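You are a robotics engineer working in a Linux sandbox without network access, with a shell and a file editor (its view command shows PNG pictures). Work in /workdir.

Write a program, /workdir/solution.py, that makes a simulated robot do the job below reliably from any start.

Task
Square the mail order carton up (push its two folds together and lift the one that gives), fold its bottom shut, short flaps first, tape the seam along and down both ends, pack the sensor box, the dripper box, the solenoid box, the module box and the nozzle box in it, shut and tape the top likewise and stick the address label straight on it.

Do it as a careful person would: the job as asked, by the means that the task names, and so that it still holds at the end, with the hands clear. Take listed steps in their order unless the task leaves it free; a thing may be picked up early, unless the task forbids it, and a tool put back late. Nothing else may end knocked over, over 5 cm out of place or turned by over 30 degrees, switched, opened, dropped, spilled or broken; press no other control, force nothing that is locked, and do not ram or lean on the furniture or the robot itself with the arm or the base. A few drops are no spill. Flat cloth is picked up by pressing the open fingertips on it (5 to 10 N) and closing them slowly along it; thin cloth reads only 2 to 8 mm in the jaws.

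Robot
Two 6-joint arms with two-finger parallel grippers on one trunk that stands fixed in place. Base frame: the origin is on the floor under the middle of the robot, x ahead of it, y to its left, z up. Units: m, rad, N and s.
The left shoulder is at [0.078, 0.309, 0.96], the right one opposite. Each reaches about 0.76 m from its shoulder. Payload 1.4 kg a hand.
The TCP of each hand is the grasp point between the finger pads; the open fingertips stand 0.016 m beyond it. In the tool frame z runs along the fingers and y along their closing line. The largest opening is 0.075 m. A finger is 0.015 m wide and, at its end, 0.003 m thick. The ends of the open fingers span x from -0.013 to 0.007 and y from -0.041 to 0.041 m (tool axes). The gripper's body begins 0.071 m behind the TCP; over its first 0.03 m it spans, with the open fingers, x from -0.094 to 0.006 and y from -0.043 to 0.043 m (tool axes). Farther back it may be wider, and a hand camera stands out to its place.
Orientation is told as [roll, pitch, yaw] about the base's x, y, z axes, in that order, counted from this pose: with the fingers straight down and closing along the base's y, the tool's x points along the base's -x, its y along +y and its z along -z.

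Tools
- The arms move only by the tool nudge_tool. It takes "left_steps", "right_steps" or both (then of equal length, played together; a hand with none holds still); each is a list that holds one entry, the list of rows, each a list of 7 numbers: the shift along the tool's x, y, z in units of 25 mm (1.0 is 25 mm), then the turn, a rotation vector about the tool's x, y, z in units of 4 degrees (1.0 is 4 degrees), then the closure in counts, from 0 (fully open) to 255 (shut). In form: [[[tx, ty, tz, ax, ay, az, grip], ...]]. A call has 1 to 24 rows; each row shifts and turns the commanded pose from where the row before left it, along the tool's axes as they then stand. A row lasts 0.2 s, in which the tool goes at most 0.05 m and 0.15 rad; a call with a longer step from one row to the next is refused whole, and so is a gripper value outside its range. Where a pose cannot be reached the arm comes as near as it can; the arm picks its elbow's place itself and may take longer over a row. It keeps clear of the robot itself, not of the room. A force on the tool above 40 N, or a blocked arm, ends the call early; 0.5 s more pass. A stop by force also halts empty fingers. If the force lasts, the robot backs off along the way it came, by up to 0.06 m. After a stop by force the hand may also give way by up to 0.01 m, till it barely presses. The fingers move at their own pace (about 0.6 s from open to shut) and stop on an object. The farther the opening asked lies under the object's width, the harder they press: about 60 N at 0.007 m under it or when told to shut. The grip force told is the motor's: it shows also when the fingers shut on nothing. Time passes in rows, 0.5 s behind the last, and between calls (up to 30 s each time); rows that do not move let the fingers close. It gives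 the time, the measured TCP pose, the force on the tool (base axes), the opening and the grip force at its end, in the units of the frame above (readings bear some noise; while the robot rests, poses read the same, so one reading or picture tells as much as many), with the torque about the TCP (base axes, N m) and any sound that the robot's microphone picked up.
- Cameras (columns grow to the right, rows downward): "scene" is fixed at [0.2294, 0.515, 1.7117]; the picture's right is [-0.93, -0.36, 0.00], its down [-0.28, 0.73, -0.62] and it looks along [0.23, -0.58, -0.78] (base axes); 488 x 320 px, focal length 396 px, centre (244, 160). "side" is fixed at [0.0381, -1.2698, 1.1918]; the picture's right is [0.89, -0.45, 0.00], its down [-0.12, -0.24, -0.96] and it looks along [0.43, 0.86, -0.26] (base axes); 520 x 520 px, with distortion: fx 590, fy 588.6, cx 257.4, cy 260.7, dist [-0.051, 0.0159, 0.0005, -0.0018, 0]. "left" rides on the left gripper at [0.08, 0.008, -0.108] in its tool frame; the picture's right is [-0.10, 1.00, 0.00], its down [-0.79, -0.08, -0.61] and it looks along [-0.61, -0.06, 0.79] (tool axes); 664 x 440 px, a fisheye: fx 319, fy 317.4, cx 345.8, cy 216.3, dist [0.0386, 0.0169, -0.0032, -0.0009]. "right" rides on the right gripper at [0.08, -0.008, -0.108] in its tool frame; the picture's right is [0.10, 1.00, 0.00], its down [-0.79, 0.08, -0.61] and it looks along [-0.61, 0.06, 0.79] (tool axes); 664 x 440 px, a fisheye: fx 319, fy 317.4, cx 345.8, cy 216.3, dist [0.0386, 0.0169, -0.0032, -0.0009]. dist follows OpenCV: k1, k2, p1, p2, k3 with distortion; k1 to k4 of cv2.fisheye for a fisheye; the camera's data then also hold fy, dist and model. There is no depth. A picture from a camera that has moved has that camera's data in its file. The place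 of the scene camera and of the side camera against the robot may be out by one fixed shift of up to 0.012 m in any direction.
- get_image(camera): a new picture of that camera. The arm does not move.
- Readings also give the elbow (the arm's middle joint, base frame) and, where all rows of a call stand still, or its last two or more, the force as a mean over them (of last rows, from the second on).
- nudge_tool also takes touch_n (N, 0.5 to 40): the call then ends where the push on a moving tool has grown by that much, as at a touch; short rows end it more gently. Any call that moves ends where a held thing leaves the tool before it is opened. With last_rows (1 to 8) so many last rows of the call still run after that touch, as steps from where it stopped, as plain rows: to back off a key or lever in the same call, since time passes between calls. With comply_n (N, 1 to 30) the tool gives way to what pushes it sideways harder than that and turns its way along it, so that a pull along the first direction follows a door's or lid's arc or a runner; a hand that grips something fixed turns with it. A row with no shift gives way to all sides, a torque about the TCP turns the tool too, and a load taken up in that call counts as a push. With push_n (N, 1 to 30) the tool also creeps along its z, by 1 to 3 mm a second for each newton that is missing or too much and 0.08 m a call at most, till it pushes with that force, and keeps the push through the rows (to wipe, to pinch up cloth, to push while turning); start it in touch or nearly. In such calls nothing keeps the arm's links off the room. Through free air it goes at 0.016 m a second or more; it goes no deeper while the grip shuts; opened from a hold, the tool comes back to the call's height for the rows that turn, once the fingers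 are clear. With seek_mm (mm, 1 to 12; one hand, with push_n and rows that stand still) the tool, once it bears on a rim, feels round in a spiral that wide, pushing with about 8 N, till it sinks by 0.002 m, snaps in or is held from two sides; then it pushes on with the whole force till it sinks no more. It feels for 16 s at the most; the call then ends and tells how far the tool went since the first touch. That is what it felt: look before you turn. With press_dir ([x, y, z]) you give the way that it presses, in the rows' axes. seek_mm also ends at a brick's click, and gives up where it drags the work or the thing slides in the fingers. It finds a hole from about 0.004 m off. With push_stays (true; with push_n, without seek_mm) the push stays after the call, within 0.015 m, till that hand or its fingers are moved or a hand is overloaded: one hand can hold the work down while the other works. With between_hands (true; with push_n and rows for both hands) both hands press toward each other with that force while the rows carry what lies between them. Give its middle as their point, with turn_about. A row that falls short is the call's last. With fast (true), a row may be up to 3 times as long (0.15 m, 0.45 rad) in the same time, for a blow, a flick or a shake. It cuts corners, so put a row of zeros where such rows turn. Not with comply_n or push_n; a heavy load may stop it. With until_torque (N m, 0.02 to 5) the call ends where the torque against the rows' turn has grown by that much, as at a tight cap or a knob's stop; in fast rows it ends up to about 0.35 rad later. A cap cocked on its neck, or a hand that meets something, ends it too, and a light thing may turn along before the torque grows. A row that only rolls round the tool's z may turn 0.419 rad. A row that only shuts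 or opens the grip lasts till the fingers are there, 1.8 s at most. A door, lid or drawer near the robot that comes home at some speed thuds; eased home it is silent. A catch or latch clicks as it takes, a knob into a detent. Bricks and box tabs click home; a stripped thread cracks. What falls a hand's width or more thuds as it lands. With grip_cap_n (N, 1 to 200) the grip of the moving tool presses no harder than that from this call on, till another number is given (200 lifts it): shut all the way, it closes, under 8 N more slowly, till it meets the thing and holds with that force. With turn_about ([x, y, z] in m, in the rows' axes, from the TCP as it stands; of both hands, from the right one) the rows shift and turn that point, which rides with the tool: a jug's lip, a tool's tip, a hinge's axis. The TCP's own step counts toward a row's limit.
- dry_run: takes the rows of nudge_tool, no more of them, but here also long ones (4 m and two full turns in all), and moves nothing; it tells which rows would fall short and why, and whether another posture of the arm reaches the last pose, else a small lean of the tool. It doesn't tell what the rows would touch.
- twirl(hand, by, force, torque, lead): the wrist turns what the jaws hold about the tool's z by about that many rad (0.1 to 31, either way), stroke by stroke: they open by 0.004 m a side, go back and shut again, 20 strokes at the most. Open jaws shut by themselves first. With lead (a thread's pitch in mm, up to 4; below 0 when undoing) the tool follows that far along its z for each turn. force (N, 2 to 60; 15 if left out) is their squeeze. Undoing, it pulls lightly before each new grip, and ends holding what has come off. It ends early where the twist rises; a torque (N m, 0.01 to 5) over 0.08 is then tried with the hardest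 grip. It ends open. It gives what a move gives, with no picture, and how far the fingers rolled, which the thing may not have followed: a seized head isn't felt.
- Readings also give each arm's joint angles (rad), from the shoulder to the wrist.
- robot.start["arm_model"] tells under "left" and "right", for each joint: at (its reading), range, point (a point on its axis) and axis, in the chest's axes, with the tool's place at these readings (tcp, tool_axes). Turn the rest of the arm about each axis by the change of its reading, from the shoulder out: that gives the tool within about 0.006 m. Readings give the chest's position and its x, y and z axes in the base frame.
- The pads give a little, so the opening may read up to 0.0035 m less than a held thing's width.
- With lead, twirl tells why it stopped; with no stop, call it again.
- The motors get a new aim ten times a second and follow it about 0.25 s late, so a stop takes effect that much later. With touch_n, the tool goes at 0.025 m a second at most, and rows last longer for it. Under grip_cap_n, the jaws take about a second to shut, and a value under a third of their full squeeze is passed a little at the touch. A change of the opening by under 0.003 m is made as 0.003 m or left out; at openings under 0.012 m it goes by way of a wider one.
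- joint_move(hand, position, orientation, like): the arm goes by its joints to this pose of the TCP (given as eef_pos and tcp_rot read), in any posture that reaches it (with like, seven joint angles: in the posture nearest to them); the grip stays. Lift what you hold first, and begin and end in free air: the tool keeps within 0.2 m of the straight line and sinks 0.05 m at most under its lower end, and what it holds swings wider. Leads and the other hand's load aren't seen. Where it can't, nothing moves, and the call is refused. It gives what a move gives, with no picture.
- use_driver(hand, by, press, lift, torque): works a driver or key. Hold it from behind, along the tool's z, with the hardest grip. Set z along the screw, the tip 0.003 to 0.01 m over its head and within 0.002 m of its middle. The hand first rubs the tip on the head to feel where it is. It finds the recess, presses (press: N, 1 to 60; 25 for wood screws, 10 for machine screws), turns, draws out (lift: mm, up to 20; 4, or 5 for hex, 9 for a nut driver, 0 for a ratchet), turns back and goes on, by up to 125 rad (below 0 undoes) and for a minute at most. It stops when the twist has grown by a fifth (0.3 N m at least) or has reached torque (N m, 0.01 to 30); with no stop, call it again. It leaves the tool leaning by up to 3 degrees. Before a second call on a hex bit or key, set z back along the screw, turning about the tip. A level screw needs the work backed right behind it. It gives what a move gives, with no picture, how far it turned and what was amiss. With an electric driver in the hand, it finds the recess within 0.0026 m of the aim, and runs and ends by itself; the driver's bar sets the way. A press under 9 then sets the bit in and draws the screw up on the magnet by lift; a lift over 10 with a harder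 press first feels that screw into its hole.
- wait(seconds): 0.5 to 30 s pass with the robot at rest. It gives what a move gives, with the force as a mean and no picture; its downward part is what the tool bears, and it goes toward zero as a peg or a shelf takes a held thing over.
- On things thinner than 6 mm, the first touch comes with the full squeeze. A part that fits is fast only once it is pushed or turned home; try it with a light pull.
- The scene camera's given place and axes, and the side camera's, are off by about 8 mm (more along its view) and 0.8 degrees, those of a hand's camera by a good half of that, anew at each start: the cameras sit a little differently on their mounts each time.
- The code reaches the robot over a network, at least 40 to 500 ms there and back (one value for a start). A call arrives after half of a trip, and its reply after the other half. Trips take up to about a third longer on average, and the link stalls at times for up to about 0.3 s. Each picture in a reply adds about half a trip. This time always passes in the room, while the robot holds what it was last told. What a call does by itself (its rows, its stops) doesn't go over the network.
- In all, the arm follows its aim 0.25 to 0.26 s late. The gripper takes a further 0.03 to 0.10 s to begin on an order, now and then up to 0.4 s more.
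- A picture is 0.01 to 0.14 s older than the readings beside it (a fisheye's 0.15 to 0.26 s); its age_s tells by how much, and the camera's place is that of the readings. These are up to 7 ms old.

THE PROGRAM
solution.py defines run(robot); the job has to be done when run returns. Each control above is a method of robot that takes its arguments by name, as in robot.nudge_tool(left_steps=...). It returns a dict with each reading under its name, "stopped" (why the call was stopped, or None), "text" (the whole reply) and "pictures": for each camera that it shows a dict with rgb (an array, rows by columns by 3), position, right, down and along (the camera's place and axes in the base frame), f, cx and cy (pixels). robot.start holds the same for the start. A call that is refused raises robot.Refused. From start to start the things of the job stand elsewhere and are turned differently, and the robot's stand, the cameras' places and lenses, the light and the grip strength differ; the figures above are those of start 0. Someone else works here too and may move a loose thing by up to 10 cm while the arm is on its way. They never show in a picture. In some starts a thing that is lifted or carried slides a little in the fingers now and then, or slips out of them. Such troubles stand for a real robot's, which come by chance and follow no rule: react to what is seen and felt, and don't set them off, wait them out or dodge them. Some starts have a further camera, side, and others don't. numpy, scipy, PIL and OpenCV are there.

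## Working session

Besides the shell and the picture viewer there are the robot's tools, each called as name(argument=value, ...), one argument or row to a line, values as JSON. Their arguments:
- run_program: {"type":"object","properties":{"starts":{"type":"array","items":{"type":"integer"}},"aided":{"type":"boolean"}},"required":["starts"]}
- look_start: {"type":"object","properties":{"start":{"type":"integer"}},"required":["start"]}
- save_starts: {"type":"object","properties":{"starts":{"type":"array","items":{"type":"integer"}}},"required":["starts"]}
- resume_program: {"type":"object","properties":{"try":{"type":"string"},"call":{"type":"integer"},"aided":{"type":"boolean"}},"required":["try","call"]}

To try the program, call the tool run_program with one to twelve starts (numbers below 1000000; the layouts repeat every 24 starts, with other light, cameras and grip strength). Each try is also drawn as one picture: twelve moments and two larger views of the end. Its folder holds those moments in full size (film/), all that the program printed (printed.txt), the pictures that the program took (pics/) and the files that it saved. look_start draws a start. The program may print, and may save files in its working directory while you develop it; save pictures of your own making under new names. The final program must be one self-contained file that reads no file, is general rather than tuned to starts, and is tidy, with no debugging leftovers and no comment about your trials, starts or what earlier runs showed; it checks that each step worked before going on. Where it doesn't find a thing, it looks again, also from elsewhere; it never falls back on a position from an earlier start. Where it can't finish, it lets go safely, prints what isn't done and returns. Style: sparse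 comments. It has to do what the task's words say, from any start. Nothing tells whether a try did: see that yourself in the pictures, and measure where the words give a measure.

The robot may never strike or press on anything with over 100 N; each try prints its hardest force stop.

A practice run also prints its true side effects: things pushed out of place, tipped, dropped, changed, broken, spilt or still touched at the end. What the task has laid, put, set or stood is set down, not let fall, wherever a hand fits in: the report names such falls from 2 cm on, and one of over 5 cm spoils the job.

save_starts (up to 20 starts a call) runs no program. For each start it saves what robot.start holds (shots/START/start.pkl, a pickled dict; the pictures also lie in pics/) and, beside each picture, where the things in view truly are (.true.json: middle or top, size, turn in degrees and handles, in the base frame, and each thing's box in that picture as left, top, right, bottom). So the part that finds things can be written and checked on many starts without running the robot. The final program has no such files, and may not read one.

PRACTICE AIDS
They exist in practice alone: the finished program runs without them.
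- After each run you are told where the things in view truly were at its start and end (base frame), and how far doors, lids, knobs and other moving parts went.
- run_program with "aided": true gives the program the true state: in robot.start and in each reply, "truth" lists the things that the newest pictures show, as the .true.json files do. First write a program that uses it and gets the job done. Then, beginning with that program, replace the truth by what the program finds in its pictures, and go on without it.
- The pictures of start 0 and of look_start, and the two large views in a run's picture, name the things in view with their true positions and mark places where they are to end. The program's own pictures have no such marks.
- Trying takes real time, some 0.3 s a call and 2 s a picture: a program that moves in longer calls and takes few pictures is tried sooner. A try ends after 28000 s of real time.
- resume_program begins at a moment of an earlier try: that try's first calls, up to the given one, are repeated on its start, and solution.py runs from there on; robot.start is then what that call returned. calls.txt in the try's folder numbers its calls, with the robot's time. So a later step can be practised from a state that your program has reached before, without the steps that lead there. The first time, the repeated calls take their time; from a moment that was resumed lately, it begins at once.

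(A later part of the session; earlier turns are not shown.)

```bash
cd /workdir && sed -n 1,60p src/job.py && sed -n 355,676p src/job.py
```

```text
# ---------------------------------------------------------------- the job
GUN_BALLS = np.array([[0.04 + 0.03 * math.cos(a), 0.007 + 0.03 * math.sin(a), 0, 0.03] for a in np.arange(6) * math.pi / 3]
                     + [[0.138, -0.044, z, 0.018] for z in (-0.012, 0.012)] + [[0.105, -0.03, 0, 0.026]]
                     + [[x, -0.017, 0, 0.017] for x in (-0.14, -0.11, -0.08, -0.05, -0.02)])
ROLLER, ROLLER_R = np.array([0.143, -0.051, 0]), 0.011
FLOOR = TABLE + 2 * CARD
# where the boxes go: from the carton's middle away from the left arm and to the left, and on which other box
SLOTS = {"module": (0.088, 0.033, None), "nozzle": (0.003, 0.033, None), "sensor": (0.071, -0.033, None),
         "dripper": (0.073, -0.033, "sensor"), "solenoid": (0.081, 0.033, "module")}
# where the carton stands for each part of the job: x, y and the heading of its seam
SHORT_FLAPS, TAPING, TIPPING, PACKING = (0.46, -0.14, -60 * D2R), (0.46, -0.14, -35 * D2R), (0.48, -0.1, 0), (0.425, -0.03, -42 * D2R)


def standing(place):
    """An open carton that stands upright at a place."""
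    M = pose([*place[:2], TABLE + CARD / 2 + HIGH_LONG], rz(place[2] - math.pi / 2) @ ry(-math.pi / 2))
    return Carton(M @ pose([0, 0, -WIDE / 2 - CARD / 2]), math.pi / 2, [[math.pi / 2] * 4, [0] * 4])


def floor_frame(carton):
    """Frame on the floor of the open carton, x along it and away from the left arm."""
    M = carton.middle
    return pose([*M[:2, 3], FLOOR], rz(wrap(math.atan2(M[1, 1], M[0, 1]) + 0.7, math.pi) - 0.7))


def end_walls(F):
    return [(F @ pose([end * (LONG / 2 + 0.1), 0, 0]), np.array([0.1, 0.1, up])) for end, up in ((-1, 0.215), (1, 0.183))]


def over_slot(F, T):
    """Where the tool last stops on its way down to these poses in the carton."""
    along, _, high = np.moveaxis((inv(F) @ T)[..., :3, 3], -1, 0)
    return pose(np.multiply.outer(0.25 * np.minimum(0.055 - along, 0), F[:3, 0]) + np.multiply.outer(np.maximum(0.025, 0.063 - high), EZ)) @ T


def arc(length, turn):
    return pose((length * np.sinc(turn / 2 / math.pi))[:, None] * rz(turn / 2)[..., 0], rz(turn))


def gun_grasp(tilt, flip):
    return pose(GUN_GRIP, frame(ry(-np.asarray(tilt, float)) @ -EZ, y=flip * EY))


GUN_GRIP, GUN_TILTS = np.array([-0.07, -0.017, 0]), np.arange(0, 61, 10) * D2R
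GUN_GRASPS, TAPING_GRASP = gun_grasp(GUN_TILTS, 1), gun_grasp(0.1, -1)


class Job(Eyes, Aided):
    def __init__(self, link):
        super().__init__(link)
        self.home = self.gun_spot = self.grasp = None
        self.cleared, self.gun_home, self.labelled, self.unsure = False, False, False, False
        self.long_flaps_shut, self.given_up = False, False
        self.strips, self.drift = 0, 0.0

    @property
    def taped(self):
        return self.carton.taped if self.carton else 0
        self.long_flaps_shut = True
        self.see_carton()

    def reach_both(self, goals, gap=None):
        """Brings both hands to their poses, first the one whose place isn't taken by the other."""
        order = sorted(goals, key=lambda arm: -self.clearance(arm, arm.solve(goals[arm])[0], ()))
        self.clear_of(order[0], goals[order[0]][None])
        for arm in order:
            self.reach(arm, goals[arm], gap[arm] if isinstance(gap, dict) else gap)

    def foot_frame(self):
        """Frame on the table under the standing carton's middle, x along the seam and away from the robot."""
        S = self.seam_frame()
        return pose([*S[:2, 3], TABLE], S[:3, :3] @ rz(math.pi))

    def carton_place(self):
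        F = self.foot_frame()
        return np.r_[F[:2, 3], math.atan2(F[1, 0], F[0, 0])]

    def wall_way(self, arm, frames, high, offs, what):
        """Tool poses that keep both open fingertips on the long wall at the arm's side, as the carton goes through frames."""
        inward, about, lean = grid((1, -1), np.arange(-40, 41, 10) * D2R, np.arange(15, 76, 5) * D2R)
        normal = -arm.side * EY
        A = frame(normal * np.cos(lean)[:, None] - ry(about)[..., 2] * np.sin(lean)[:, None], x=inward[:, None] * normal)
        tips = high * EZ - np.outer(WIDE / 2 + CARD + np.array(offs), normal)
        local = tip_pose(tips, A[:, None])
        shape = self.carton.but(T=inv(self.foot_frame()) @ self.carton.T)
        hull = np.vstack([PALM, FINGER[2:]])
        room = (box_distance(hull[:, :3] @ np.swapaxes(A, 1, 2) + local[:, np.argmin(offs), None, :3, 3], shape.boxes()) - hull[:, 3]).min(-1)
        cost = 20.0 * (room < 0.003) + 1.0 * (inward > 0) + 0.5 * np.abs(about) + 0.3 * lean
        options = frames @ local
        k = self.choose(arm, options, self.fixed(), (), 0.075, False, cost, what)
        print('wall', arm.hand, inward[k], about[k] / D2R, lean[k] / D2R, room[k])  #dev
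        return options[k]

    def herd(self, target):
        """Slides the standing carton to a place (x, y, yaw) between the fingertips of both hands."""
        start, goal = self.foot_frame(), pose([*target[:2], TABLE], rz(target[2]))
        frames = np.array([between(start, goal, t) for t in (0, 0, 0, 0.33, 0.67, 1, 1)])
        high = 0.065 if self.carton.upper else 0.11
        ways = {arm: self.wall_way(arm, frames, high, (0.04, 0.01, 0, 0, 0, 0, 0.03), "sliding the carton") for arm in self.arms}
        self.reach_both({arm: way[0] for arm, way in ways.items()}, 0.075)
        self.confirm(*self.arms)
        self.follow({arm: way[1] for arm, way in ways.items()}, 0.08)
        self.refine(*self.arms, within=0.003)
        for k in range(2, 6):
            for arm in self.arms:
                arm.push = -min(2.5 * k - 2.5, 5) * arm.side * frames[k, :3, 1]
            self.follow({arm: way[k] for arm, way in ways.items()}, 0.05, hold=0)
        for arm in self.arms:
            arm.push = None
        self.follow({arm: way[6] for arm, way in ways.items()}, 0.06)
        self.carton.moved(goal @ inv(start))
        self.see_carton()

    def lay_down(self):
        """Tips the standing carton over onto the right hand, which stops its foot and then lets it down."""
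        L, R, c, F = self.left, self.right, self.carton, self.foot_frame()
        foot = F @ pose([0, -WIDE / 2 - CARD, 0])
        tilts = foot @ pose(np.zeros(3), rx(np.array([0, 0, 0, 11, 24, 36, 48]) * D2R))
        tips = [apply(T, [0, WIDE + 2 * CARD + off, high]) for T, off, high in
                zip(tilts, (0.04, 0.01, 0, 0, 0, 0, 0), (0.14, 0.14, 0.14, 0.145, 0.15, 0.152, 0.154))]
        states = [c.but(T=T @ inv(foot) @ c.T) for T in tilts]
        push = self.tip_way(L, tips, -tilts[:, :3, 1], states, range(12), None, "tipping the carton")
        tips = apply(foot, [[0, -y, z] for y, z in ((0.04, 0.04), (0.005, 0.016), (0.05, 0.016), (0.12, 0.014), (0.2, 0.01), (0.23, 0.02))])
        heading, lean, roll = grid(np.arange(-50, 11, 5), np.arange(40, 71, 5), np.arange(-120, 121, 15)) * D2R
        A = aimed(heading + math.pi / 2, lean, roll)
        hull = A @ FINGER_HULL.T
        ramp = np.arctan2(hull[:, 2], -hull[:, 1]).max(-1)
        table, *rest = self.fixed()
        stop = self.thread(R, tip_pose(tips[:, None], F[:3, :3] @ A), [rest] * 6, [[table]] * 6, 0, None, 3 * ramp, "letting the carton down")
        hull = F[:3, :3].T @ stop[:, :3, :3] @ FINGER_HULL.T; print('ramp', np.arctan2(hull[:, 2], -hull[:, 1]).max(-1) / D2R)  #dev
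        self.reach_both({L: push[0], R: stop[0]}, 0)
        self.confirm(L, R)
        self.follow({L: push[1], R: stop[1]}, 0.06)
        self.refine(L, R, within=0.003)
        self.follow({L: push[2:5]}, 0.05)
        self.follow({R: stop[2]}, 0.06)
        self.follow({L: push[5:]}, 0.04)
        self.follow({R: stop[3]}, 0.06)
        self.follow({R: stop[4:]}, 0.05)
        c.moved(foot @ pose(np.zeros(3), rx(math.pi / 2)) @ inv(foot))
        self.see_carton()

    def gun_ways(self, gun, grasp):
        T = gun @ grasp
        return np.stack([pose(0.02 * EZ) @ T @ pose([0, 0, -0.05]), T, pose(0.04 * EZ) @ T], -3)

    def rate_gun(self, guns, cost):
        """For each of the grasps, the best of these poses of the gun to take it at or leave it at, and its worth."""
        ways = self.gun_ways(guns[:, None], GUN_GRASPS).reshape(-1, 3, 4, 4)
        table, *rest = self.fixed(("gun",))
        score = self.rate(self.right, ways, rest + self.carton.boxes(), [table], 0.07, False, 3000).reshape(len(guns), -1)
        worth = 2 * score - cost[:, None] - 10 * (score < 0)
        return guns[worth.argmax(0)], worth.max(0)

    def gun_picks(self):
        """Where the hand can't stand square to the gun, it takes it askew."""
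        twist, side = grid(np.arange(-24, 25, 8) * D2R, np.arange(-14, 15, 7) * D2R)
        turned = pose(GUN_GRIP + np.outer(0.04 * np.abs(side), EZ), rz(twist) @ rx(side)) @ pose(-GUN_GRIP)
        return self.rate_gun(self.things["gun"][0] @ turned, 2.5 * np.abs(twist) + 5 * np.abs(side))

    def take_gun(self, gun, grasp):
        R = self.right
        self.approach(R, self.gun_ways(gun, grasp), 0.07)
        way = self.glance(R, "gun") @ self.gun_ways(gun, grasp)
        self.follow({R: way[:2]}, 0.06)
        self.refine(R, within=0.003)
        self.jaws({R: 0}, grip_cap_n=200)
        print('gun gap', R.gap)  #dev
        if R.gap < 0.01:
            self.doubtful.add("gun")
            raise Failed("the fingers have missed the tape gun")
        self.grasp, R.holds = grasp, "gun"
        R.load = (0.45, apply(inv(grasp), [0, 0.01, 0.01]))
        R.held = np.c_[apply(inv(grasp), GUN_BALLS[:, :3]), GUN_BALLS[:, 3]]
        self.follow({R: way[2]}, 0.06)
        self.aid_note('gun held', R)  #dev

    def put_gun(self, gun):
        R = self.right
        way = self.gun_ways(gun, self.grasp)
        self.approach(R, way[::-1])
        self.follow({R: way[1]}, 0.04)
        R.release()
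        self.things["gun"] = gun, self.things["gun"][1]
        self.settle(R)
        self.jaws({R: 0.07})
        self.follow({R: way[0]}, 0.08)
        self.seek("gun", self.shoot(R, "scene"))

    def move_gun(self, spots, cost):
        """Takes the gun to the best of these places."""
        picks, picked = self.gun_picks()
        puts, put = self.rate_gun(spots, cost)
        k = np.argmax(picked + put - 0.3 * np.abs(GUN_TILTS - 0.6))
        print('move gun', puts[k][:2, 3], logr(puts[k][:3, :3])[2] / D2R, 'tilt', GUN_TILTS[k] / D2R, 'askew', logr((inv(self.things['gun'][0]) @ picks[k])[:3, :3]) / D2R, picked[k], put[k])  #dev
        if min(picked[k], put[k]) < -8:
            raise Failed("the right arm has no posture for moving the tape gun")
        self.take_gun(picks[k], GUN_GRASPS[k])
        self.gun_spot = puts[k]
        self.put_gun(self.gun_spot)

    def gun_is_ready(self):
        ways = self.gun_ways(self.things["gun"][0], TAPING_GRASP)
        return self.gun_spot is not None and self.right.solve(ways)[1].min() > 0.03

    def stage_gun(self):
        """Lays the gun where the right hand can take it the way round that taping needs."""
        if self.gun_spot is None:
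            self.home = self.things["gun"][0]
        x, y, yaw = grid(np.arange(0.34, 0.6, 0.02), np.arange(-0.8, -0.56, 0.02), np.arange(0, 101, 10) * D2R)
        spots = pose(np.c_[x, y, 0 * x + GUN_HIGH], rz(yaw))
        balls = GUN_BALLS[:, :3] @ np.swapaxes(spots[:, :3, :3], 1, 2) + spots[:, None, :3, 3]
        room = (box_distance(balls, self.everything(("gun", "table"))) - GUN_BALLS[:, 3]).min(-1)
        keep = (room > 0.04) & np.all(balls[:, :9, :2].min(1) > [self.edge + 0.09, self.rims[0] + 0.04], 1)
        score = self.rate(self.right, self.gun_ways(spots, TAPING_GRASP), self.everything(("gun", "table")), (), 0.07, False)
        cost = 2 * (1 - np.maximum(score, -1)) + 3 * (score < 0.4) + 10 * np.maximum(0.08 - room, 0)
        cost += 8 * np.maximum(balls[..., 1].max(1) + 0.65, 0) + 8 * np.maximum(self.edge + 0.01 - balls[..., 0].min(1), 0)
        if not keep.any():
            raise Failed("there is no free spot for the tape gun")
        self.move_gun(spots[keep], cost[keep])

    def return_gun(self):
        x, y, twist = grid(np.arange(-2, 3) * 0.012, np.arange(-2, 3) * 0.012, np.arange(-18, 19, 6) * D2R)
        self.move_gun(self.home @ planar(np.c_[x, y, twist]), 30 * np.hypot(x, y) + 2 * np.abs(twist))
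        self.gun_home = bool(np.all(np.array(apart(self.things["gun"][0], self.home)) < [0.04, 24 * D2R]))
        self.park(self.right)

    def seam_frame(self):
        """Frame on the middle of the shut flaps: x along the seam toward the left, z up."""
        M = self.carton.middle
        yaw = wrap(math.atan2(M[1, 1], M[0, 1]) - 2.1, math.pi) + 2.1
        return pose([*M[:2, 3], M[2, 3] + HIGH_LONG + CARD / 2], rz(yaw))

    def rolling(self, S, along, up, tilt):
        """The tool's pose with the gun's roller at this place in the seam's frame."""
        c, s = math.cos(tilt * D2R), math.sin(tilt * D2R)
        A = np.array([[s, -c, 0], [0, 0, 1], [-c, -s, 0]])
        return S @ pose(np.array([along, 0, up]) - A @ ROLLER, A) @ TAPING_GRASP

    def press_top(self, options, gap, partner, cost, check=False):
        """Sets the left hand down on the shut flaps, at the best of these poses that leaves the right arm room."""
        L, c = self.left, self.carton
        ways = pose(np.outer([0.075, 0.03, 0], EZ)) @ options[:, None]
        shut = c.folded(c.upper, (0, 2), math.pi / 2)
        score = self.rate(L, ways, self.fixed(), shut.boxes(), gap, False, cost=cost)
        best = np.argsort(cost - score)[:300]
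        q = L.solve(options[best])[0]
        room = np.min([self.clearance(L, q, (), (), gap, p) for p in partner], 0)
        k = np.argmax(np.minimum(score[best], room / 0.025) - cost[best])
        print('hold', score[best[k]].round(2), room[k].round(3), q[k])  #dev
        if min(score[best[k]], room[k] / 0.015) < -0.2:
            raise Failed("the left hand can't hold the flaps")
        way = ways[best[k]]
        self.reach(L, way[0], gap)
        self.refine(L, within=0.003)
        if check:
            self.confirm(L)
        L.push = -8 * EZ
        self.follow({L: way[1]}, 0.06, hold=0)
        L.push = -20 * EZ
        self.follow({L: way[2]}, 0.04, hold=2)
        self.carton = shut

    def brace(self, partner):
        """Holds the shut carton down by the left half of its top, clear of these postures of the right arm."""
        S = self.seam_frame()
        heading, lean, spin, along, side = grid(np.arange(-75, 31, 15) * D2R, np.arange(25, 71, 15) * D2R, np.arange(-90, 91, 45) * D2R,
                                                (-0.06, -0.03, 0, 0.03, 0.06), (-0.06, -0.045))
        options = tip_pose(apply(S, np.c_[along, side, 0 * side]), aimed(self.left.heading(S[:3, 3]) + heading, lean, spin))
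        self.press_top(options, 0, partner, 0.3 * lean + 5 * np.abs(along + 0.02))

    def lift_off(self, arm, height=0.06):
        arm.push = None
        self.follow({arm: pose(height * EZ) @ arm.goal}, 0.08)

    def roller(self, S):
        return apply(inv(S) @ self.right.T @ inv(self.grasp), ROLLER)

    def roll(self, S, along, up, tilt, push=(0, 0), speed=0.04):
        """Rolls the gun to a place in the seam's frame, pressing by push; tells where the roller has got to."""
        R = self.right
        R.push = S[:3, :3] @ [push[0], 0, push[1]]
        self.follow({R: pose(self.drift * S[:3, 1]) @ self.rolling(S, along, up, tilt)}, speed)
        at = self.roller(S)
        self.drift = np.clip(self.drift - 0.5 * at[1], -0.012, 0.012)
        print('      roll', np.round([along * 1e3, up * 1e3, tilt]), push, '->', (at * 1e3).round(), felt(R) @ S[:3, :3] // 0.5 / 2)  #dev
        return at[0], at[2]

    def start_tape(self, S):
        L, R, r, end = self.left, self.right, ROLLER_R, LONG / 2 + CARD
        partner = R.solve(np.array([self.rolling(S, a, r, -10) for a in (-end, -0.08, -0.035)]))[0]
        along, lean, twist, flip = grid((0.02, 0.035, 0.05), np.arange(-30, 61, 10) * D2R, np.arange(-20, 21, 10) * D2R, (1, -1))
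        A = rz(twist) @ frame(ry(lean) @ -EZ, y=flip[:, None] * EY)
        self.press_top(S @ tip_pose(np.outer(along, EX), A), 0.075, partner, np.abs(twist) + 0.5 * np.abs(lean - 0.3) + 5 * along, True)
        R.point, self.drift = apply(inv(self.grasp), ROLLER), 0.0
        self.reach(R, self.rolling(S, -end - r - 0.03, -0.05, -10))
        self.refine(R, within=0.003)
        self.roll(S, -end - r, -0.05, -10)
        self.roll(S, -end - r, -0.05, -10, (7, 0))
        wall = self.roll(S, -end - r, -0.012, -10, (7, 1))[0]
        for up in np.arange(-0.002, 0.05, 0.005):
            if self.roll(S, wall, up, -10, (5, 1))[0] > wall + r:
                break
        else:
            raise Failed("the tape gun doesn't get over the edge")
        for along in np.linspace(wall + r + 0.022, -0.04, 3):
            at = self.roll(S, along, r, -10, (1, -8))
            if at[1] < 0:
                raise Failed("the tape gun has slipped off the top")

    def end_tape(self, S):
        L, R, r, end = self.left, self.right, ROLLER_R, LONG / 2 + CARD
        self.lift_off(L)
        self.park(L)
        for along, tilt in ((0, -20), (0.045, -33), (0.085, -45)):
            top = self.roll(S, along, r, tilt, (1, -8))[1]
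        partner = R.solve(np.array([self.rolling(S, *p) for p in ((0.09, r, -45), (end + r, -0.05, -48), (end + r, -0.04, -15))]))[0]
        self.brace(partner)
        for along in np.arange(end - 0.01, end + 0.04, 0.007):
            if self.roll(S, along, r, -48, (1, -6))[1] < top - r:
                break
        else:
            raise Failed("the tape gun doesn't get over the far edge")
        self.roll(S, end + r, top - r - 0.016, -48, (0, -1))
        self.snapped = False
        for down in np.arange(0.018, 0.06, 0.008):
            if self.roll(S, end + r, top - r - down, -48, (-7, -1))[1] < -0.04 or self.snapped:
                break
        for tilt in (-48, -40, -32, -24, -16, -8):
            if not self.snapped and tilt > -48:
                self.roll(S, end + max(r, 0.025 * math.sin((tilt + 64) * D2R)), -0.046, tilt, (-5, 0))
            if self.snapped:
                break
        for along, up in ((0.03, -0.045), (0.04, 0), (0.02, 0.05)):
            self.roll(S, end + r + along, up, tilt)
        R.push, R.point = None, TIP * EZ
        self.lift_off(L)

    def can_tape(self):
        r, end = ROLLER_R, LONG / 2 + CARD
        steps = (-end - r - 0.03, -0.05, -10), (-end, 0.03, -10), (0.085, r, -45), (end + r, -0.05, -48), (end + r, -0.045, -15)
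        return self.right.solve(np.array([self.rolling(self.seam_frame(), *step) for step in steps]))[1].min() > 0.05

    def tape_shows(self):
        """Looks at both ends of the shut carton; tells whether tape shows on both and on both halves of the seam."""
        S, end = self.seam_frame(), LONG / 2 + CARD
        for arm in self.arms:
            target = apply(S, [arm.side * end, 0, -0.02])
            options = self.viewpoints(arm, target, (0.18, 0.24, 0.3), (20, 30, 40, 50, 60), range(-90, 91, 30))[0]
            outside = unit((options @ arm.mount)[:, :3, 3] - target) @ S[:3, 0] * arm.side
            self.reach(arm, options[self.choose(arm, options[:, None], self.everything(), cost=-2 * outside, what="looking at the tape")], hold=2)
        shots = self.shoot(*self.arms, "scene")
        patches = [((side * end,), -np.linspace(0.015, 0.035, 5), side * EX) for side in (-1, 1)]
        patches += [(side * np.linspace(0.01, 0.11, 11), (0,), EZ) for side in (-1, 1)]
        contrasts = [max(tape_contrast(shot, S, *patch) for shot in shots) for patch in patches]
        print('tape contrasts', np.round(contrasts, 2))  #dev
        return min(contrasts) > 0.08

    def tape(self):
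        self.park(self.left)
        self.take_gun(self.things["gun"][0], TAPING_GRASP)
        self.see_carton()
        S = self.seam_frame()
        self.start_tape(S)
        self.aid_note('mid tape')  #dev
        self.end_tape(S)
        self.strips += 1
        self.park(self.left)
        self.put_gun(self.gun_spot)
        self.carton = self.carton.but(taped=self.taped + 1)
        try:
            self.see_carton()
            self.tag = 'tape ends'  #dev
            if not self.tape_shows() and self.strips < 3:
                raise Failed("the tape doesn't show all along the seam and down both ends")
        except Failed:
            self.carton = self.carton.but(taped=self.taped - 1)
            raise
        self.strips, self.long_flaps_shut = 0, False
```

```bash
cd /workdir && cat src/arm.py
```

```text
# ---------------------------------------------------------------- arms
LEADS = np.array([[0.0] * 6, [0.006, 0.025, 0.017, 0.022, 0.018, 0.016], [-0.006, -0.028, -0.027, -0.023, -0.018, -0.016]])
FINE = np.array([0.0015, 0.0015, 0.002, 0.003, 0.004, 0.006])
STIFF = np.array([80.0, 80.0, 80.0, 10.0, 10.0, 10.0])
# calibration: joint zeros, camera mount, sag per N m, gear play, arm mount
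CAL_MEAN = np.r_[np.zeros(12), 0, 0.0004, 0.0004, 0.008, 0.012, 0, -0.003, -0.001, -0.0006, -0.0013, -0.0017, -0.0015,
                 0, 0, -0.003, -0.002, -0.015, 0]
CAL_SIGMA = np.r_[0.008, 0.02, 0.025, 0.05, 0.035, 0.06, [0.003] * 3, [0.005] * 3, 1e-4, 0.0008, 0.001, 0.002, 0.003,
                  1e-4, [0.0007] * 6, [0.012] * 2, 0.005, 0.004, 0.008, 0.002]
# spheres (x, y, z, radius) that fill a finger, counted from its pad, and the rest of the hand
FINGER = np.array([[0, 0.002, 0.012, 0.004], [-0.003, 0.003, -0.002, 0.007], [-0.008, 0.006, -0.02, 0.011],
                   [-0.014, 0.008, -0.037, 0.014], [-0.009, 0.011, -0.055, 0.014], [-0.036, 0.008, -0.052, 0.015],
                   [-0.06, 0.006, -0.058, 0.012], [-0.084, 0.004, -0.061, 0.010]])
FINGER_HULL = np.array([[x, y * w, -0.074] for x, w in ((0.005, 0.024), (-0.094, 0.01)) for y in (-1, 1)])
PALM = np.array([[x, y, -0.083, 0.02] for x in (-0.012, -0.044, -0.076) for y in (-0.026, 0.026)]
                + [[-0.044, 0, z, 0.033] for z in (-0.11, -0.14, -0.172)]
                + [[0.01, 0, -0.13, 0.01], [0.045, 0, -0.128, 0.01], [0.088, 0, -0.122, 0.02]])
TRUNK = [(pose([0.045, 0, 0.865]), np.array([0.13, 0.425, 0.045])), (pose([-0.04, 0, 1.3]), np.array([0.05, 0.05, 0.45]))]


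def camera_mount(hand):
    s = SIDE[hand]
    along = unit([-0.609, -0.0595 * s, 0.791])
    return pose([0.0797, 0.0083 * s, -0.108], frame(along, x=[-0.0975 * s, 0.9952, 0.0005]))


def load_torques(points, axes, at, force):
    return (np.cross(axes, at[..., None, :] - points) * force).sum(-1)


def weight_torques(hand, q, load=None):
    """Joint torques from the arm's own weight and from a held load (mass, place in the tool's frame)."""
    pts, axes, T = chain(hand, q)
    p1, p2, p3, p4 = np.moveaxis(pts, -2, 0)[1:5]
    parts = [(1, (p1 + p2) / 2, 1.0), (2, p2 * 0.55 + p3 * 0.45, 1.0), (3, (p3 + p4) / 2, 0.45), (4, p4, 0.4),
             (5, p4 + T[..., :3, 2] * 0.07, 0.65)]
    if load:
        parts.append((5, T[..., :3, 3] + T[..., :3, :3] @ load[1], load[0]))
    return sum(load_torques(pts, axes, p, -9.81 * m * EZ) * (np.arange(6) <= j) for j, p, m in parts)


def arm_mount(hand, cal):
    base = pose([0.06, 0.3 * SIDE[hand], 0.92])
    return base @ small(cal[24:30]) @ inv(base)


def true_pose(hand, cal, q, tau, play):
    return arm_mount(hand, cal) @ fk(hand, q + cal[:6] + cal[12:18] * tau + cal[18:24] * play)


class Arm:
    def __init__(self, hand):
        self.hand, self.side = hand, SIDE[hand]
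        self.base = np.array([0.06, 0.3 * self.side, 0.96])
        self.cal = CAL_MEAN.copy()
        self.grip, self.gap = 0.0, 0.075
        self.load = self.push = self.holds = self.held = None
        self.point = TIP * EZ
        self.q = self.q_cmd = self.wanted = self.goal = None
        self.synced = False
        self.play, self.way = np.zeros(6), np.zeros(6, int)
        self.leads = LEADS.copy()
        self.force = np.zeros(3)

    def read(self, reply):
        q = joints_of(self.hand, reply[self.hand + "_joint angles"])
        if self.q is not None:
            self.play = np.clip(self.play + (q - self.q) / 0.004, -1, 1)
        self.q = q
        self.gap = reply[self.hand + "_finger_gap"]
        self.force = np.array(reply[self.hand + "_contact_force"])

    def state(self):
        return self.q, weight_torques(self.hand, self.q, self.load) + self.push_torques(self.q), self.play

    def push_torques(self, q):
        if self.push is None:
            return 0.0
        pts, axes, T = chain(self.hand, q)
        return load_torques(pts, axes, T[..., :3, 3] + T[..., :3, :3] @ self.point, -self.push)

    def at(self, q):
        return true_pose(self.hand, self.cal, q, weight_torques(self.hand, q, self.load), 0.0)

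    @property
    def T(self):
        return true_pose(self.hand, self.cal, *self.state())

    @property
    def tip(self):
        return apply(self.T, TIP * EZ)

    @property
    def mount(self):
        return camera_mount(self.hand) @ small(self.cal[6:12])

    def release(self):
        self.load = self.holds = self.held = None

    def heading(self, p):
        return math.atan2(p[1] - self.base[1], p[0] - self.base[0])

    def solve(self, T):
        """Joint readings at which the tool truly has this pose, and their margin to the limits."""
        q, stretch = ik(self.hand, inv(arm_mount(self.hand, self.cal)) @ T)
        q = q - self.cal[:6] - self.cal[12:18] * (weight_torques(self.hand, q, self.load) + self.push_torques(q))
        return q, np.minimum(np.minimum(q - Q_LO, Q_HI - q).min(-1), 8 * (stretch - 0.004))

    def body(self, q, gap=None):
        """Centres and radii of spheres that fill the arm and what it holds; the fingertips come first."""
        pts, axes, T = chain(self.hand, q + self.cal[:6] + self.cal[12:18] * weight_torques(self.hand, q, self.load))
        finger = FINGER + [0, (self.gap if gap is None else gap) / 2, 0, 0]
        local = [np.stack([finger, finger * [1, -1, 1, 1]], 1).reshape(-1, 4), PALM]
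        local = np.vstack(local + ([] if self.held is None else [self.held]))
        p1, p2, p3, p4 = np.moveaxis(pts, -2, 0)[1:5]
        knee = p2 + FORE_UP * unit(np.cross(p3 - p2, axes[..., 1, :]))
        links = [(p4 - 0.062 * axes[..., 4, :], 0.042), (p3, 0.046), (p2, 0.056), (knee, 0.046)]
        links += [(p3 + (knee - p3) * t, 0.032) for t in (0.2, 0.4, 0.6, 0.8)]
        links += [(p1 + (p2 - p1) * t, 0.045) for t in (0.25, 0.5, 0.75)]
        centres = np.concatenate([local[:, :3] @ np.swapaxes(T[..., :3, :3], -1, -2) + T[..., None, :3, 3],
                                  np.stack([p for p, _ in links], -2)], -2)
        return apply(arm_mount(self.hand, self.cal), centres), np.r_[local[:, 3], [r for _, r in links]]

    def sag(self, q):
        return (weight_torques(self.hand, q, self.load) - weight_torques(self.hand, q) + self.push_torques(q)) / STIFF

    def commands(self, qs):
        """Motor aims that lead the wanted joint path by the friction's lag and by the give under load and push."""
        qs = np.array(qs)
        leads, here = [], self.q
        for q in qs:
            moves = np.abs(q - here) > FINE
            self.way = np.where(moves, np.sign(q - here), self.way).astype(int)
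            here = np.where(moves, q, here)
            leads.append(self.leads[self.way, np.arange(6)])
        self.wanted = qs[-1]
        return np.clip(qs + leads - self.sag(qs), Q_LO + 0.005, Q_HI - 0.005)

    def learn(self, gain):
        """Corrects the leads by what a move through free air has left over."""
        self.leads[self.way, np.arange(6)] += gain * np.clip(self.wanted - self.q, -0.02, 0.02)
        self.leads = np.clip(self.leads, LEADS - 0.025, LEADS + 0.025)

    @property
    def astray(self):
        return bool(np.any(np.array(apart(fk(self.hand, self.wanted), fk(self.hand, self.q))) > [0.017, 0.06]))

    @property
    def miss(self):
        return norm(apply(self.T, self.point) - apply(self.goal, self.point))


def closure(gap):
    return float(np.clip(255 * (1 - gap / 0.075), 0, 255))


def between_joints(a, b, t):
    return a + (b - a) * t


def box_distance(points, boxes):
    """Signed distance from points to the nearest of the boxes, given as pairs of pose and half sizes."""
    nearest = np.full(points.shape[:-1], 1.0)
    for T, half in boxes:
        d = np.abs((points - T[:3, 3]) @ T[:3, :3]) - half
        nearest = np.minimum(nearest, norm(np.maximum(d, 0)) + np.minimum(d.max(-1), 0))
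    return nearest


class Robot:
    """Moves both arms along paths of true tool poses."""

    def __init__(self, link):
        self.link = link
        self.left, self.right = Arm("left"), Arm("right")
        self.arms = (self.left, self.right)
        self.rng = np.random.default_rng(0)
        self.snapped = False
        self.read(link.start)

    def other(self, arm):
        return self.right if arm is self.left else self.left

    def read(self, reply):
        for arm in self.arms:
            arm.read(reply)
        self.snapped |= "snap" in reply.get("text", "")
        return reply

    def sync(self, arm):
        """Sets the motors' aim to where the arm is."""
        arm.push, arm.wanted = None, np.clip(arm.q, Q_LO + 0.01, Q_HI - 0.01)
        T = fk(arm.hand, arm.wanted - arm.sag(arm.wanted))
        angles = Rot.from_matrix(T[:3, :3] @ DOWN).as_euler("xyz")
        try:
            self.read(self.link.joint_move(hand=arm.hand, position=T[:3, 3].tolist(), orientation=angles.tolist()))
            arm.q_cmd, arm.synced = ik(arm.hand, T)[0], True
        except self.link.Refused:
            print('   sync refused')  #dev
            arm.q_cmd, arm.synced = arm.q, False
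        arm.goal = arm.T

    def play(self, paths, hold=1, grips=None):
        """Plays joint paths of equal length, one entry a row."""
        aims = {arm: np.vstack([arm.q_cmd, arm.commands(qs)]) for arm, qs in paths.items()}
        count = len(next(iter(aims.values())))
        parts = np.ones(count - 1)
        for arm, qs in aims.items():
            T = fk(arm.hand, qs)
            D = inv(T[:-1]) @ T[1:]
            parts = np.maximum(parts, np.ceil(np.maximum(norm(D[:, :3, 3]) / 0.044, norm(logr(D[:, :3, :3])) / 0.13)))
        at = np.r_[np.concatenate([i + np.arange(n) / n for i, n in enumerate(parts)]), [count - 1] * (hold + 1)]
        rows = {}
        for arm, qs in aims.items():
            aims[arm] = np.array([np.interp(at, np.arange(count), joint) for joint in qs.T]).T
            T = fk(arm.hand, aims[arm])
            D = inv(T[:-1]) @ T[1:]
            rows[arm] = np.c_[D[:, :3, 3] / 0.025, logr(D[:, :3, :3]) / (4 * D2R), np.full(len(D), arm.grip)]
            if grips and arm in grips:
                rows[arm][-hold - 2:, 6] = arm.grip = closure(grips[arm])
        for k in range(0, len(at) - 1, 24):
            reply = self.read(self.link.nudge_tool(**{a.hand + "_steps": [rows[a][k:k + 24].tolist()] for a in rows}))
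            for arm in rows:
                arm.q_cmd = aims[arm][k + 1:k + 25][-1]
            if reply["stopped"] or "short" in reply["text"]:
                print("stopped:", reply["stopped"], [l[:200] for l in reply["text"].split("\n") if "short" in l], [(a.hand, a.q.round(2), a.force) for a in rows])  #dev
                for arm in self.arms:
                    self.sync(arm)
                raise Failed("a move was stopped")

    def follow(self, ways, speed=0.12, hold=1, grips=None):
        """Moves through tool poses on straight lines; two hands go through their lists in step."""
        ways = {arm: [arm.goal, *np.reshape(w, (-1, 4, 4))] for arm, w in ways.items()}
        poses = {arm: [] for arm in ways}
        for i in range(1, max(len(w) for w in ways.values())):
            legs = {arm: (w[min(i, len(w)) - 1], w[min(i, len(w) - 1)]) for arm, w in ways.items()}
            n = max(1, *(math.ceil(max(d, a / 4) / speed / 0.2 - 0.1) for d, a in (apart(*g) for g in legs.values())))
            for arm, (A, B) in legs.items():
                poses[arm] += [between(A, B, (k + 1) / n) for k in range(n)]
        paths = {}
        for arm, w in poses.items():
            paths[arm], margin = arm.solve(np.array(w))
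            if margin.min() < -0.2:
                raise Failed("a pose is out of the %s arm's reach" % arm.hand)
            if margin.min() < 0: print('   reach', arm.hand, margin.min().round(2), paths[arm][margin.argmin()])  #dev
        for arm, w in ways.items():
            arm.goal = w[-1]
        return self.play(paths, hold, grips)

    def settle(self, *arms, hold=2):
        """Takes up what is left between the tools and their goals."""
        return self.play({arm: [arm.solve(arm.goal)[0]] for arm in arms}, hold)

    def realign(self, arm):
        """Clears what the motors' aim has strayed by."""
        print('   astray', self.link.n, arm.hand, np.round(apart(fk(arm.hand, arm.wanted), fk(arm.hand, arm.q)), 3), arm.wanted - arm.q, arm.force)  #dev
        goal = arm.goal
        self.sync(arm)
        arm.goal = goal

    def refine(self, *arms, within=0.0015):
        """Brings tools that touch nothing close to their goals."""
        for _ in range(3):
            arms = [arm for arm in arms if arm.miss > within]
            if not arms:
                break
            for arm in arms:
                if arm.astray:
                    self.realign(arm)
                else:
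                    arm.learn(0.8)
            self.settle(*arms, hold=1)

    def jaws(self, gaps, **options):
        for arm, gap in gaps.items():
            arm.grip = closure(gap)
        self.read(self.link.nudge_tool(**{a.hand + "_steps": [[[0.0] * 6 + [a.grip]] * 2] for a in gaps}, **options))

    def rooms(self, arm, q, avoid, touch=(), gap=None, partner=True):
        """Room between each sphere of the arm and the boxes to avoid, those that its fingertips may touch, and the other arm."""
        centres, radii = arm.body(q, gap)
        far = box_distance(centres, avoid)
        if len(avoid):
            hand = centres[..., :-11, :]
            own = np.minimum(norm(hand - arm.base + 0.01 * EZ) - 0.078, norm(hand[..., None, :] - centres[..., None, -3:, :]).min(-1) - 0.04)
            far[..., :-11] = np.minimum(far[..., :-11], own)
            far[..., :-3] = np.minimum(far[..., :-3], box_distance(centres[..., :-3, :], TRUNK))
        far[..., 4:] = np.minimum(far[..., 4:], box_distance(centres[..., 4:, :], touch) + 0.006)
        if partner is not False:
            other = self.other(arm)
            spots, size = other.body(other.q if partner is True else partner)
            d = (centres ** 2).sum(-1)[..., None] + (spots ** 2).sum(-1) - 2 * centres @ spots.T
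            far = np.minimum(far, (np.sqrt(np.maximum(d, 0)) - size).min(-1) - 0.01)
        return far - radii

    def clearance(self, arm, q, avoid, touch=(), gap=None, partner=True):
        return self.rooms(arm, q, avoid, touch, gap, partner).min(-1)

    def rate(self, arm, options, avoid, touch=(), gap=None, partner=True, keep=600, cost=0.0):
        """Scores rows of tool poses by their worst joint margin and room; 1 is ample, below 0 won't do."""
        q, margin = arm.solve(options)
        score = np.minimum(margin.min(-1) / 0.2, 1)
        best = np.argsort(cost - score)[:keep]
        best = best[score[best] > -0.5]
        room = np.full(len(score), -9.0)
        room[best] = self.clearance(arm, q[best], avoid, touch, gap, partner).min(-1) / 0.015
        return np.where(score > -0.5, np.minimum(score, room), score - 9)

    def choose(self, arm, options, avoid, touch=(), gap=None, partner=True, cost=0.0, what="a move"):
        score = self.rate(arm, options, avoid, touch, gap, partner, cost=cost)
        k = np.argmax(score + 2 * np.minimum(score - 0.1, 0) - cost - 10 * (score < -0.3))
        if score[k] < 0.6: print('   tight', what, arm.hand, score[k].round(2), arm.solve(options[k])[1].min().round(2))  #dev
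        if score[k] < -0.3:
            raise Failed("the %s arm has no posture for %s" % (arm.hand, what))
        return k

    def thread(self, arm, options, avoid, touch, gap, partner=None, cost=0.0, what="a move"):
        """Picks one tool pose for each waypoint, so that all have room and each lies near the one before."""
        layers = []
        for k, poses in enumerate(options):
            score = self.rate(arm, poses[:, None], avoid[k], touch[k], gap, False if partner is None else partner[k], 900)
            price = np.broadcast_to(cost, options.shape[:2])[k] + 2 * (1 - score) ** 2
            best = np.argsort(price)[:400]
            q, total, back = arm.solve(poses[best])[0], price[best], None
            if layers:
                step = ((q[:, None] - layers[-1][1]) ** 2).sum(-1)
                sums = layers[-1][2] + 2 * step + 4 * step ** 2
                total, back = total + sums.min(1), sums.argmin(1)
            layers.append((best, q, total, back, score[best]))
        i, way, worst = layers[-1][2].argmin(), [], 1.0
        for poses, (best, _, _, back, score) in zip(options[::-1], layers[::-1]):
            way.append(poses[best[i]])
            worst, i = min(worst, score[i]), i if back is None else back[i]
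        if worst < 0.3: print('   tight', what, arm.hand, round(worst, 2))  #dev
        if worst < -0.4:
            raise Failed("the %s arm has no posture for %s" % (arm.hand, what))
        return np.array(way[::-1])

    def route(self, arm, end, avoid, gap):
        """Joint waypoints to the end that keep clear of things, from two trees grown toward each other."""
        ends = np.array([arm.q, end])
        own = self.rooms(arm, ends, avoid, gap=gap)
        if own[1].min() < -0.008:
            raise Failed("the %s arm's place is taken" % arm.hand)

        def advance(a, b):
            qs = a + (b - a) * np.linspace(0, 1, 3 + int(np.abs(b - a).max() / 0.05))[:, None]
            near = np.abs(qs[:, None] - ends).max(-1)[..., None]
            need = np.minimum(room, (np.minimum(own, room) - 0.003 + 0.05 * near).min(1))
            blocked = np.flatnonzero(np.any(self.rooms(arm, qs, avoid, gap=gap) < need, 1))
            return (b, True) if not len(blocked) else (qs[max(0, blocked[0] - 2)], False)

        def extend(tree, q):
            parent = min(tree, key=lambda node: norm(node[-1] - q))
            q, arrived = advance(parent[-1], q)
            if arrived or norm(q - parent[-1]) > 0.05:
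                tree.append(parent + [q])
                return tree[-1], arrived
            return parent, False

        for room in (0.025, 0.016, 0.009, 0.003):
            if advance(*ends)[1]:
                return [end]
            trees = [[[q]] for q in ends]
            for i in range(300):
                side = i % 2
                q = between_joints(ends[side], ends[1 - side], self.rng.random() ** 2)
                q = q + self.rng.normal(size=6) * [0.3, 0.4, 0.4, 0.4, 0.3, 0.3] + [0, -0.3, 0, 0, 0, 0]
                first = extend(trees[side], np.clip(q, Q_LO + 0.1, Q_HI - 0.1))[0]
                second, met = extend(trees[1 - side], first[-1])
                if met:
                    path = (first + second[-2::-1])[::1 - 2 * side]
                    for _ in range(40):
                        (j, s), (k, t) = (divmod(x, 1) for x in np.sort(self.rng.random(2)) * (len(path) - 1))
                        j, k = int(j), int(k)
                        a, b = between_joints(*path[j:j + 2], s), between_joints(*path[k:k + 2], t)
                        if k > j and advance(a, b)[1]:
                            path = path[:j + 1] + [a, b] + path[k + 1:]
                    return path[1:]
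        raise Failed("the %s arm finds no free way" % arm.hand)

    def go(self, arm, T, avoid, gap=None, hold=1):
        """Moves to a tool pose by the joints, round whatever is in the way, the slower the nearer."""
        if arm.astray:
            self.realign(arm)
        end = np.clip(arm.solve(T)[0], Q_LO + 0.02, Q_HI - 0.02)
        early = gap is not None and self.clearance(arm, arm.q, avoid, gap=gap) > 0.008
        corners = np.array([arm.q] + self.route(arm, end, avoid, gap if early else arm.gap))
        if early:
            arm.grip = closure(gap)
        path = np.vstack([*(np.linspace(a, b, 1 + int(norm(b - a) / 0.04), endpoint=False) for a, b in zip(corners, corners[1:])), end])
        pace = np.clip(0.04 + 2.2 * self.clearance(arm, path[1:], avoid), 0.06, 0.14)
        rows = np.r_[0, np.cumsum(np.abs(np.diff(path, axis=0)).max(-1) / pace + 1e-6)]
        at = np.linspace(0, rows[-1], math.ceil(rows[-1]) + 1)[1:]
        arm.goal = T
        self.play({arm: np.array([np.interp(at, rows, joint) for joint in path.T]).T}, hold, None if gap is None else {arm: gap})
        if arm.astray:
            self.realign(arm)
            self.settle(arm)
```

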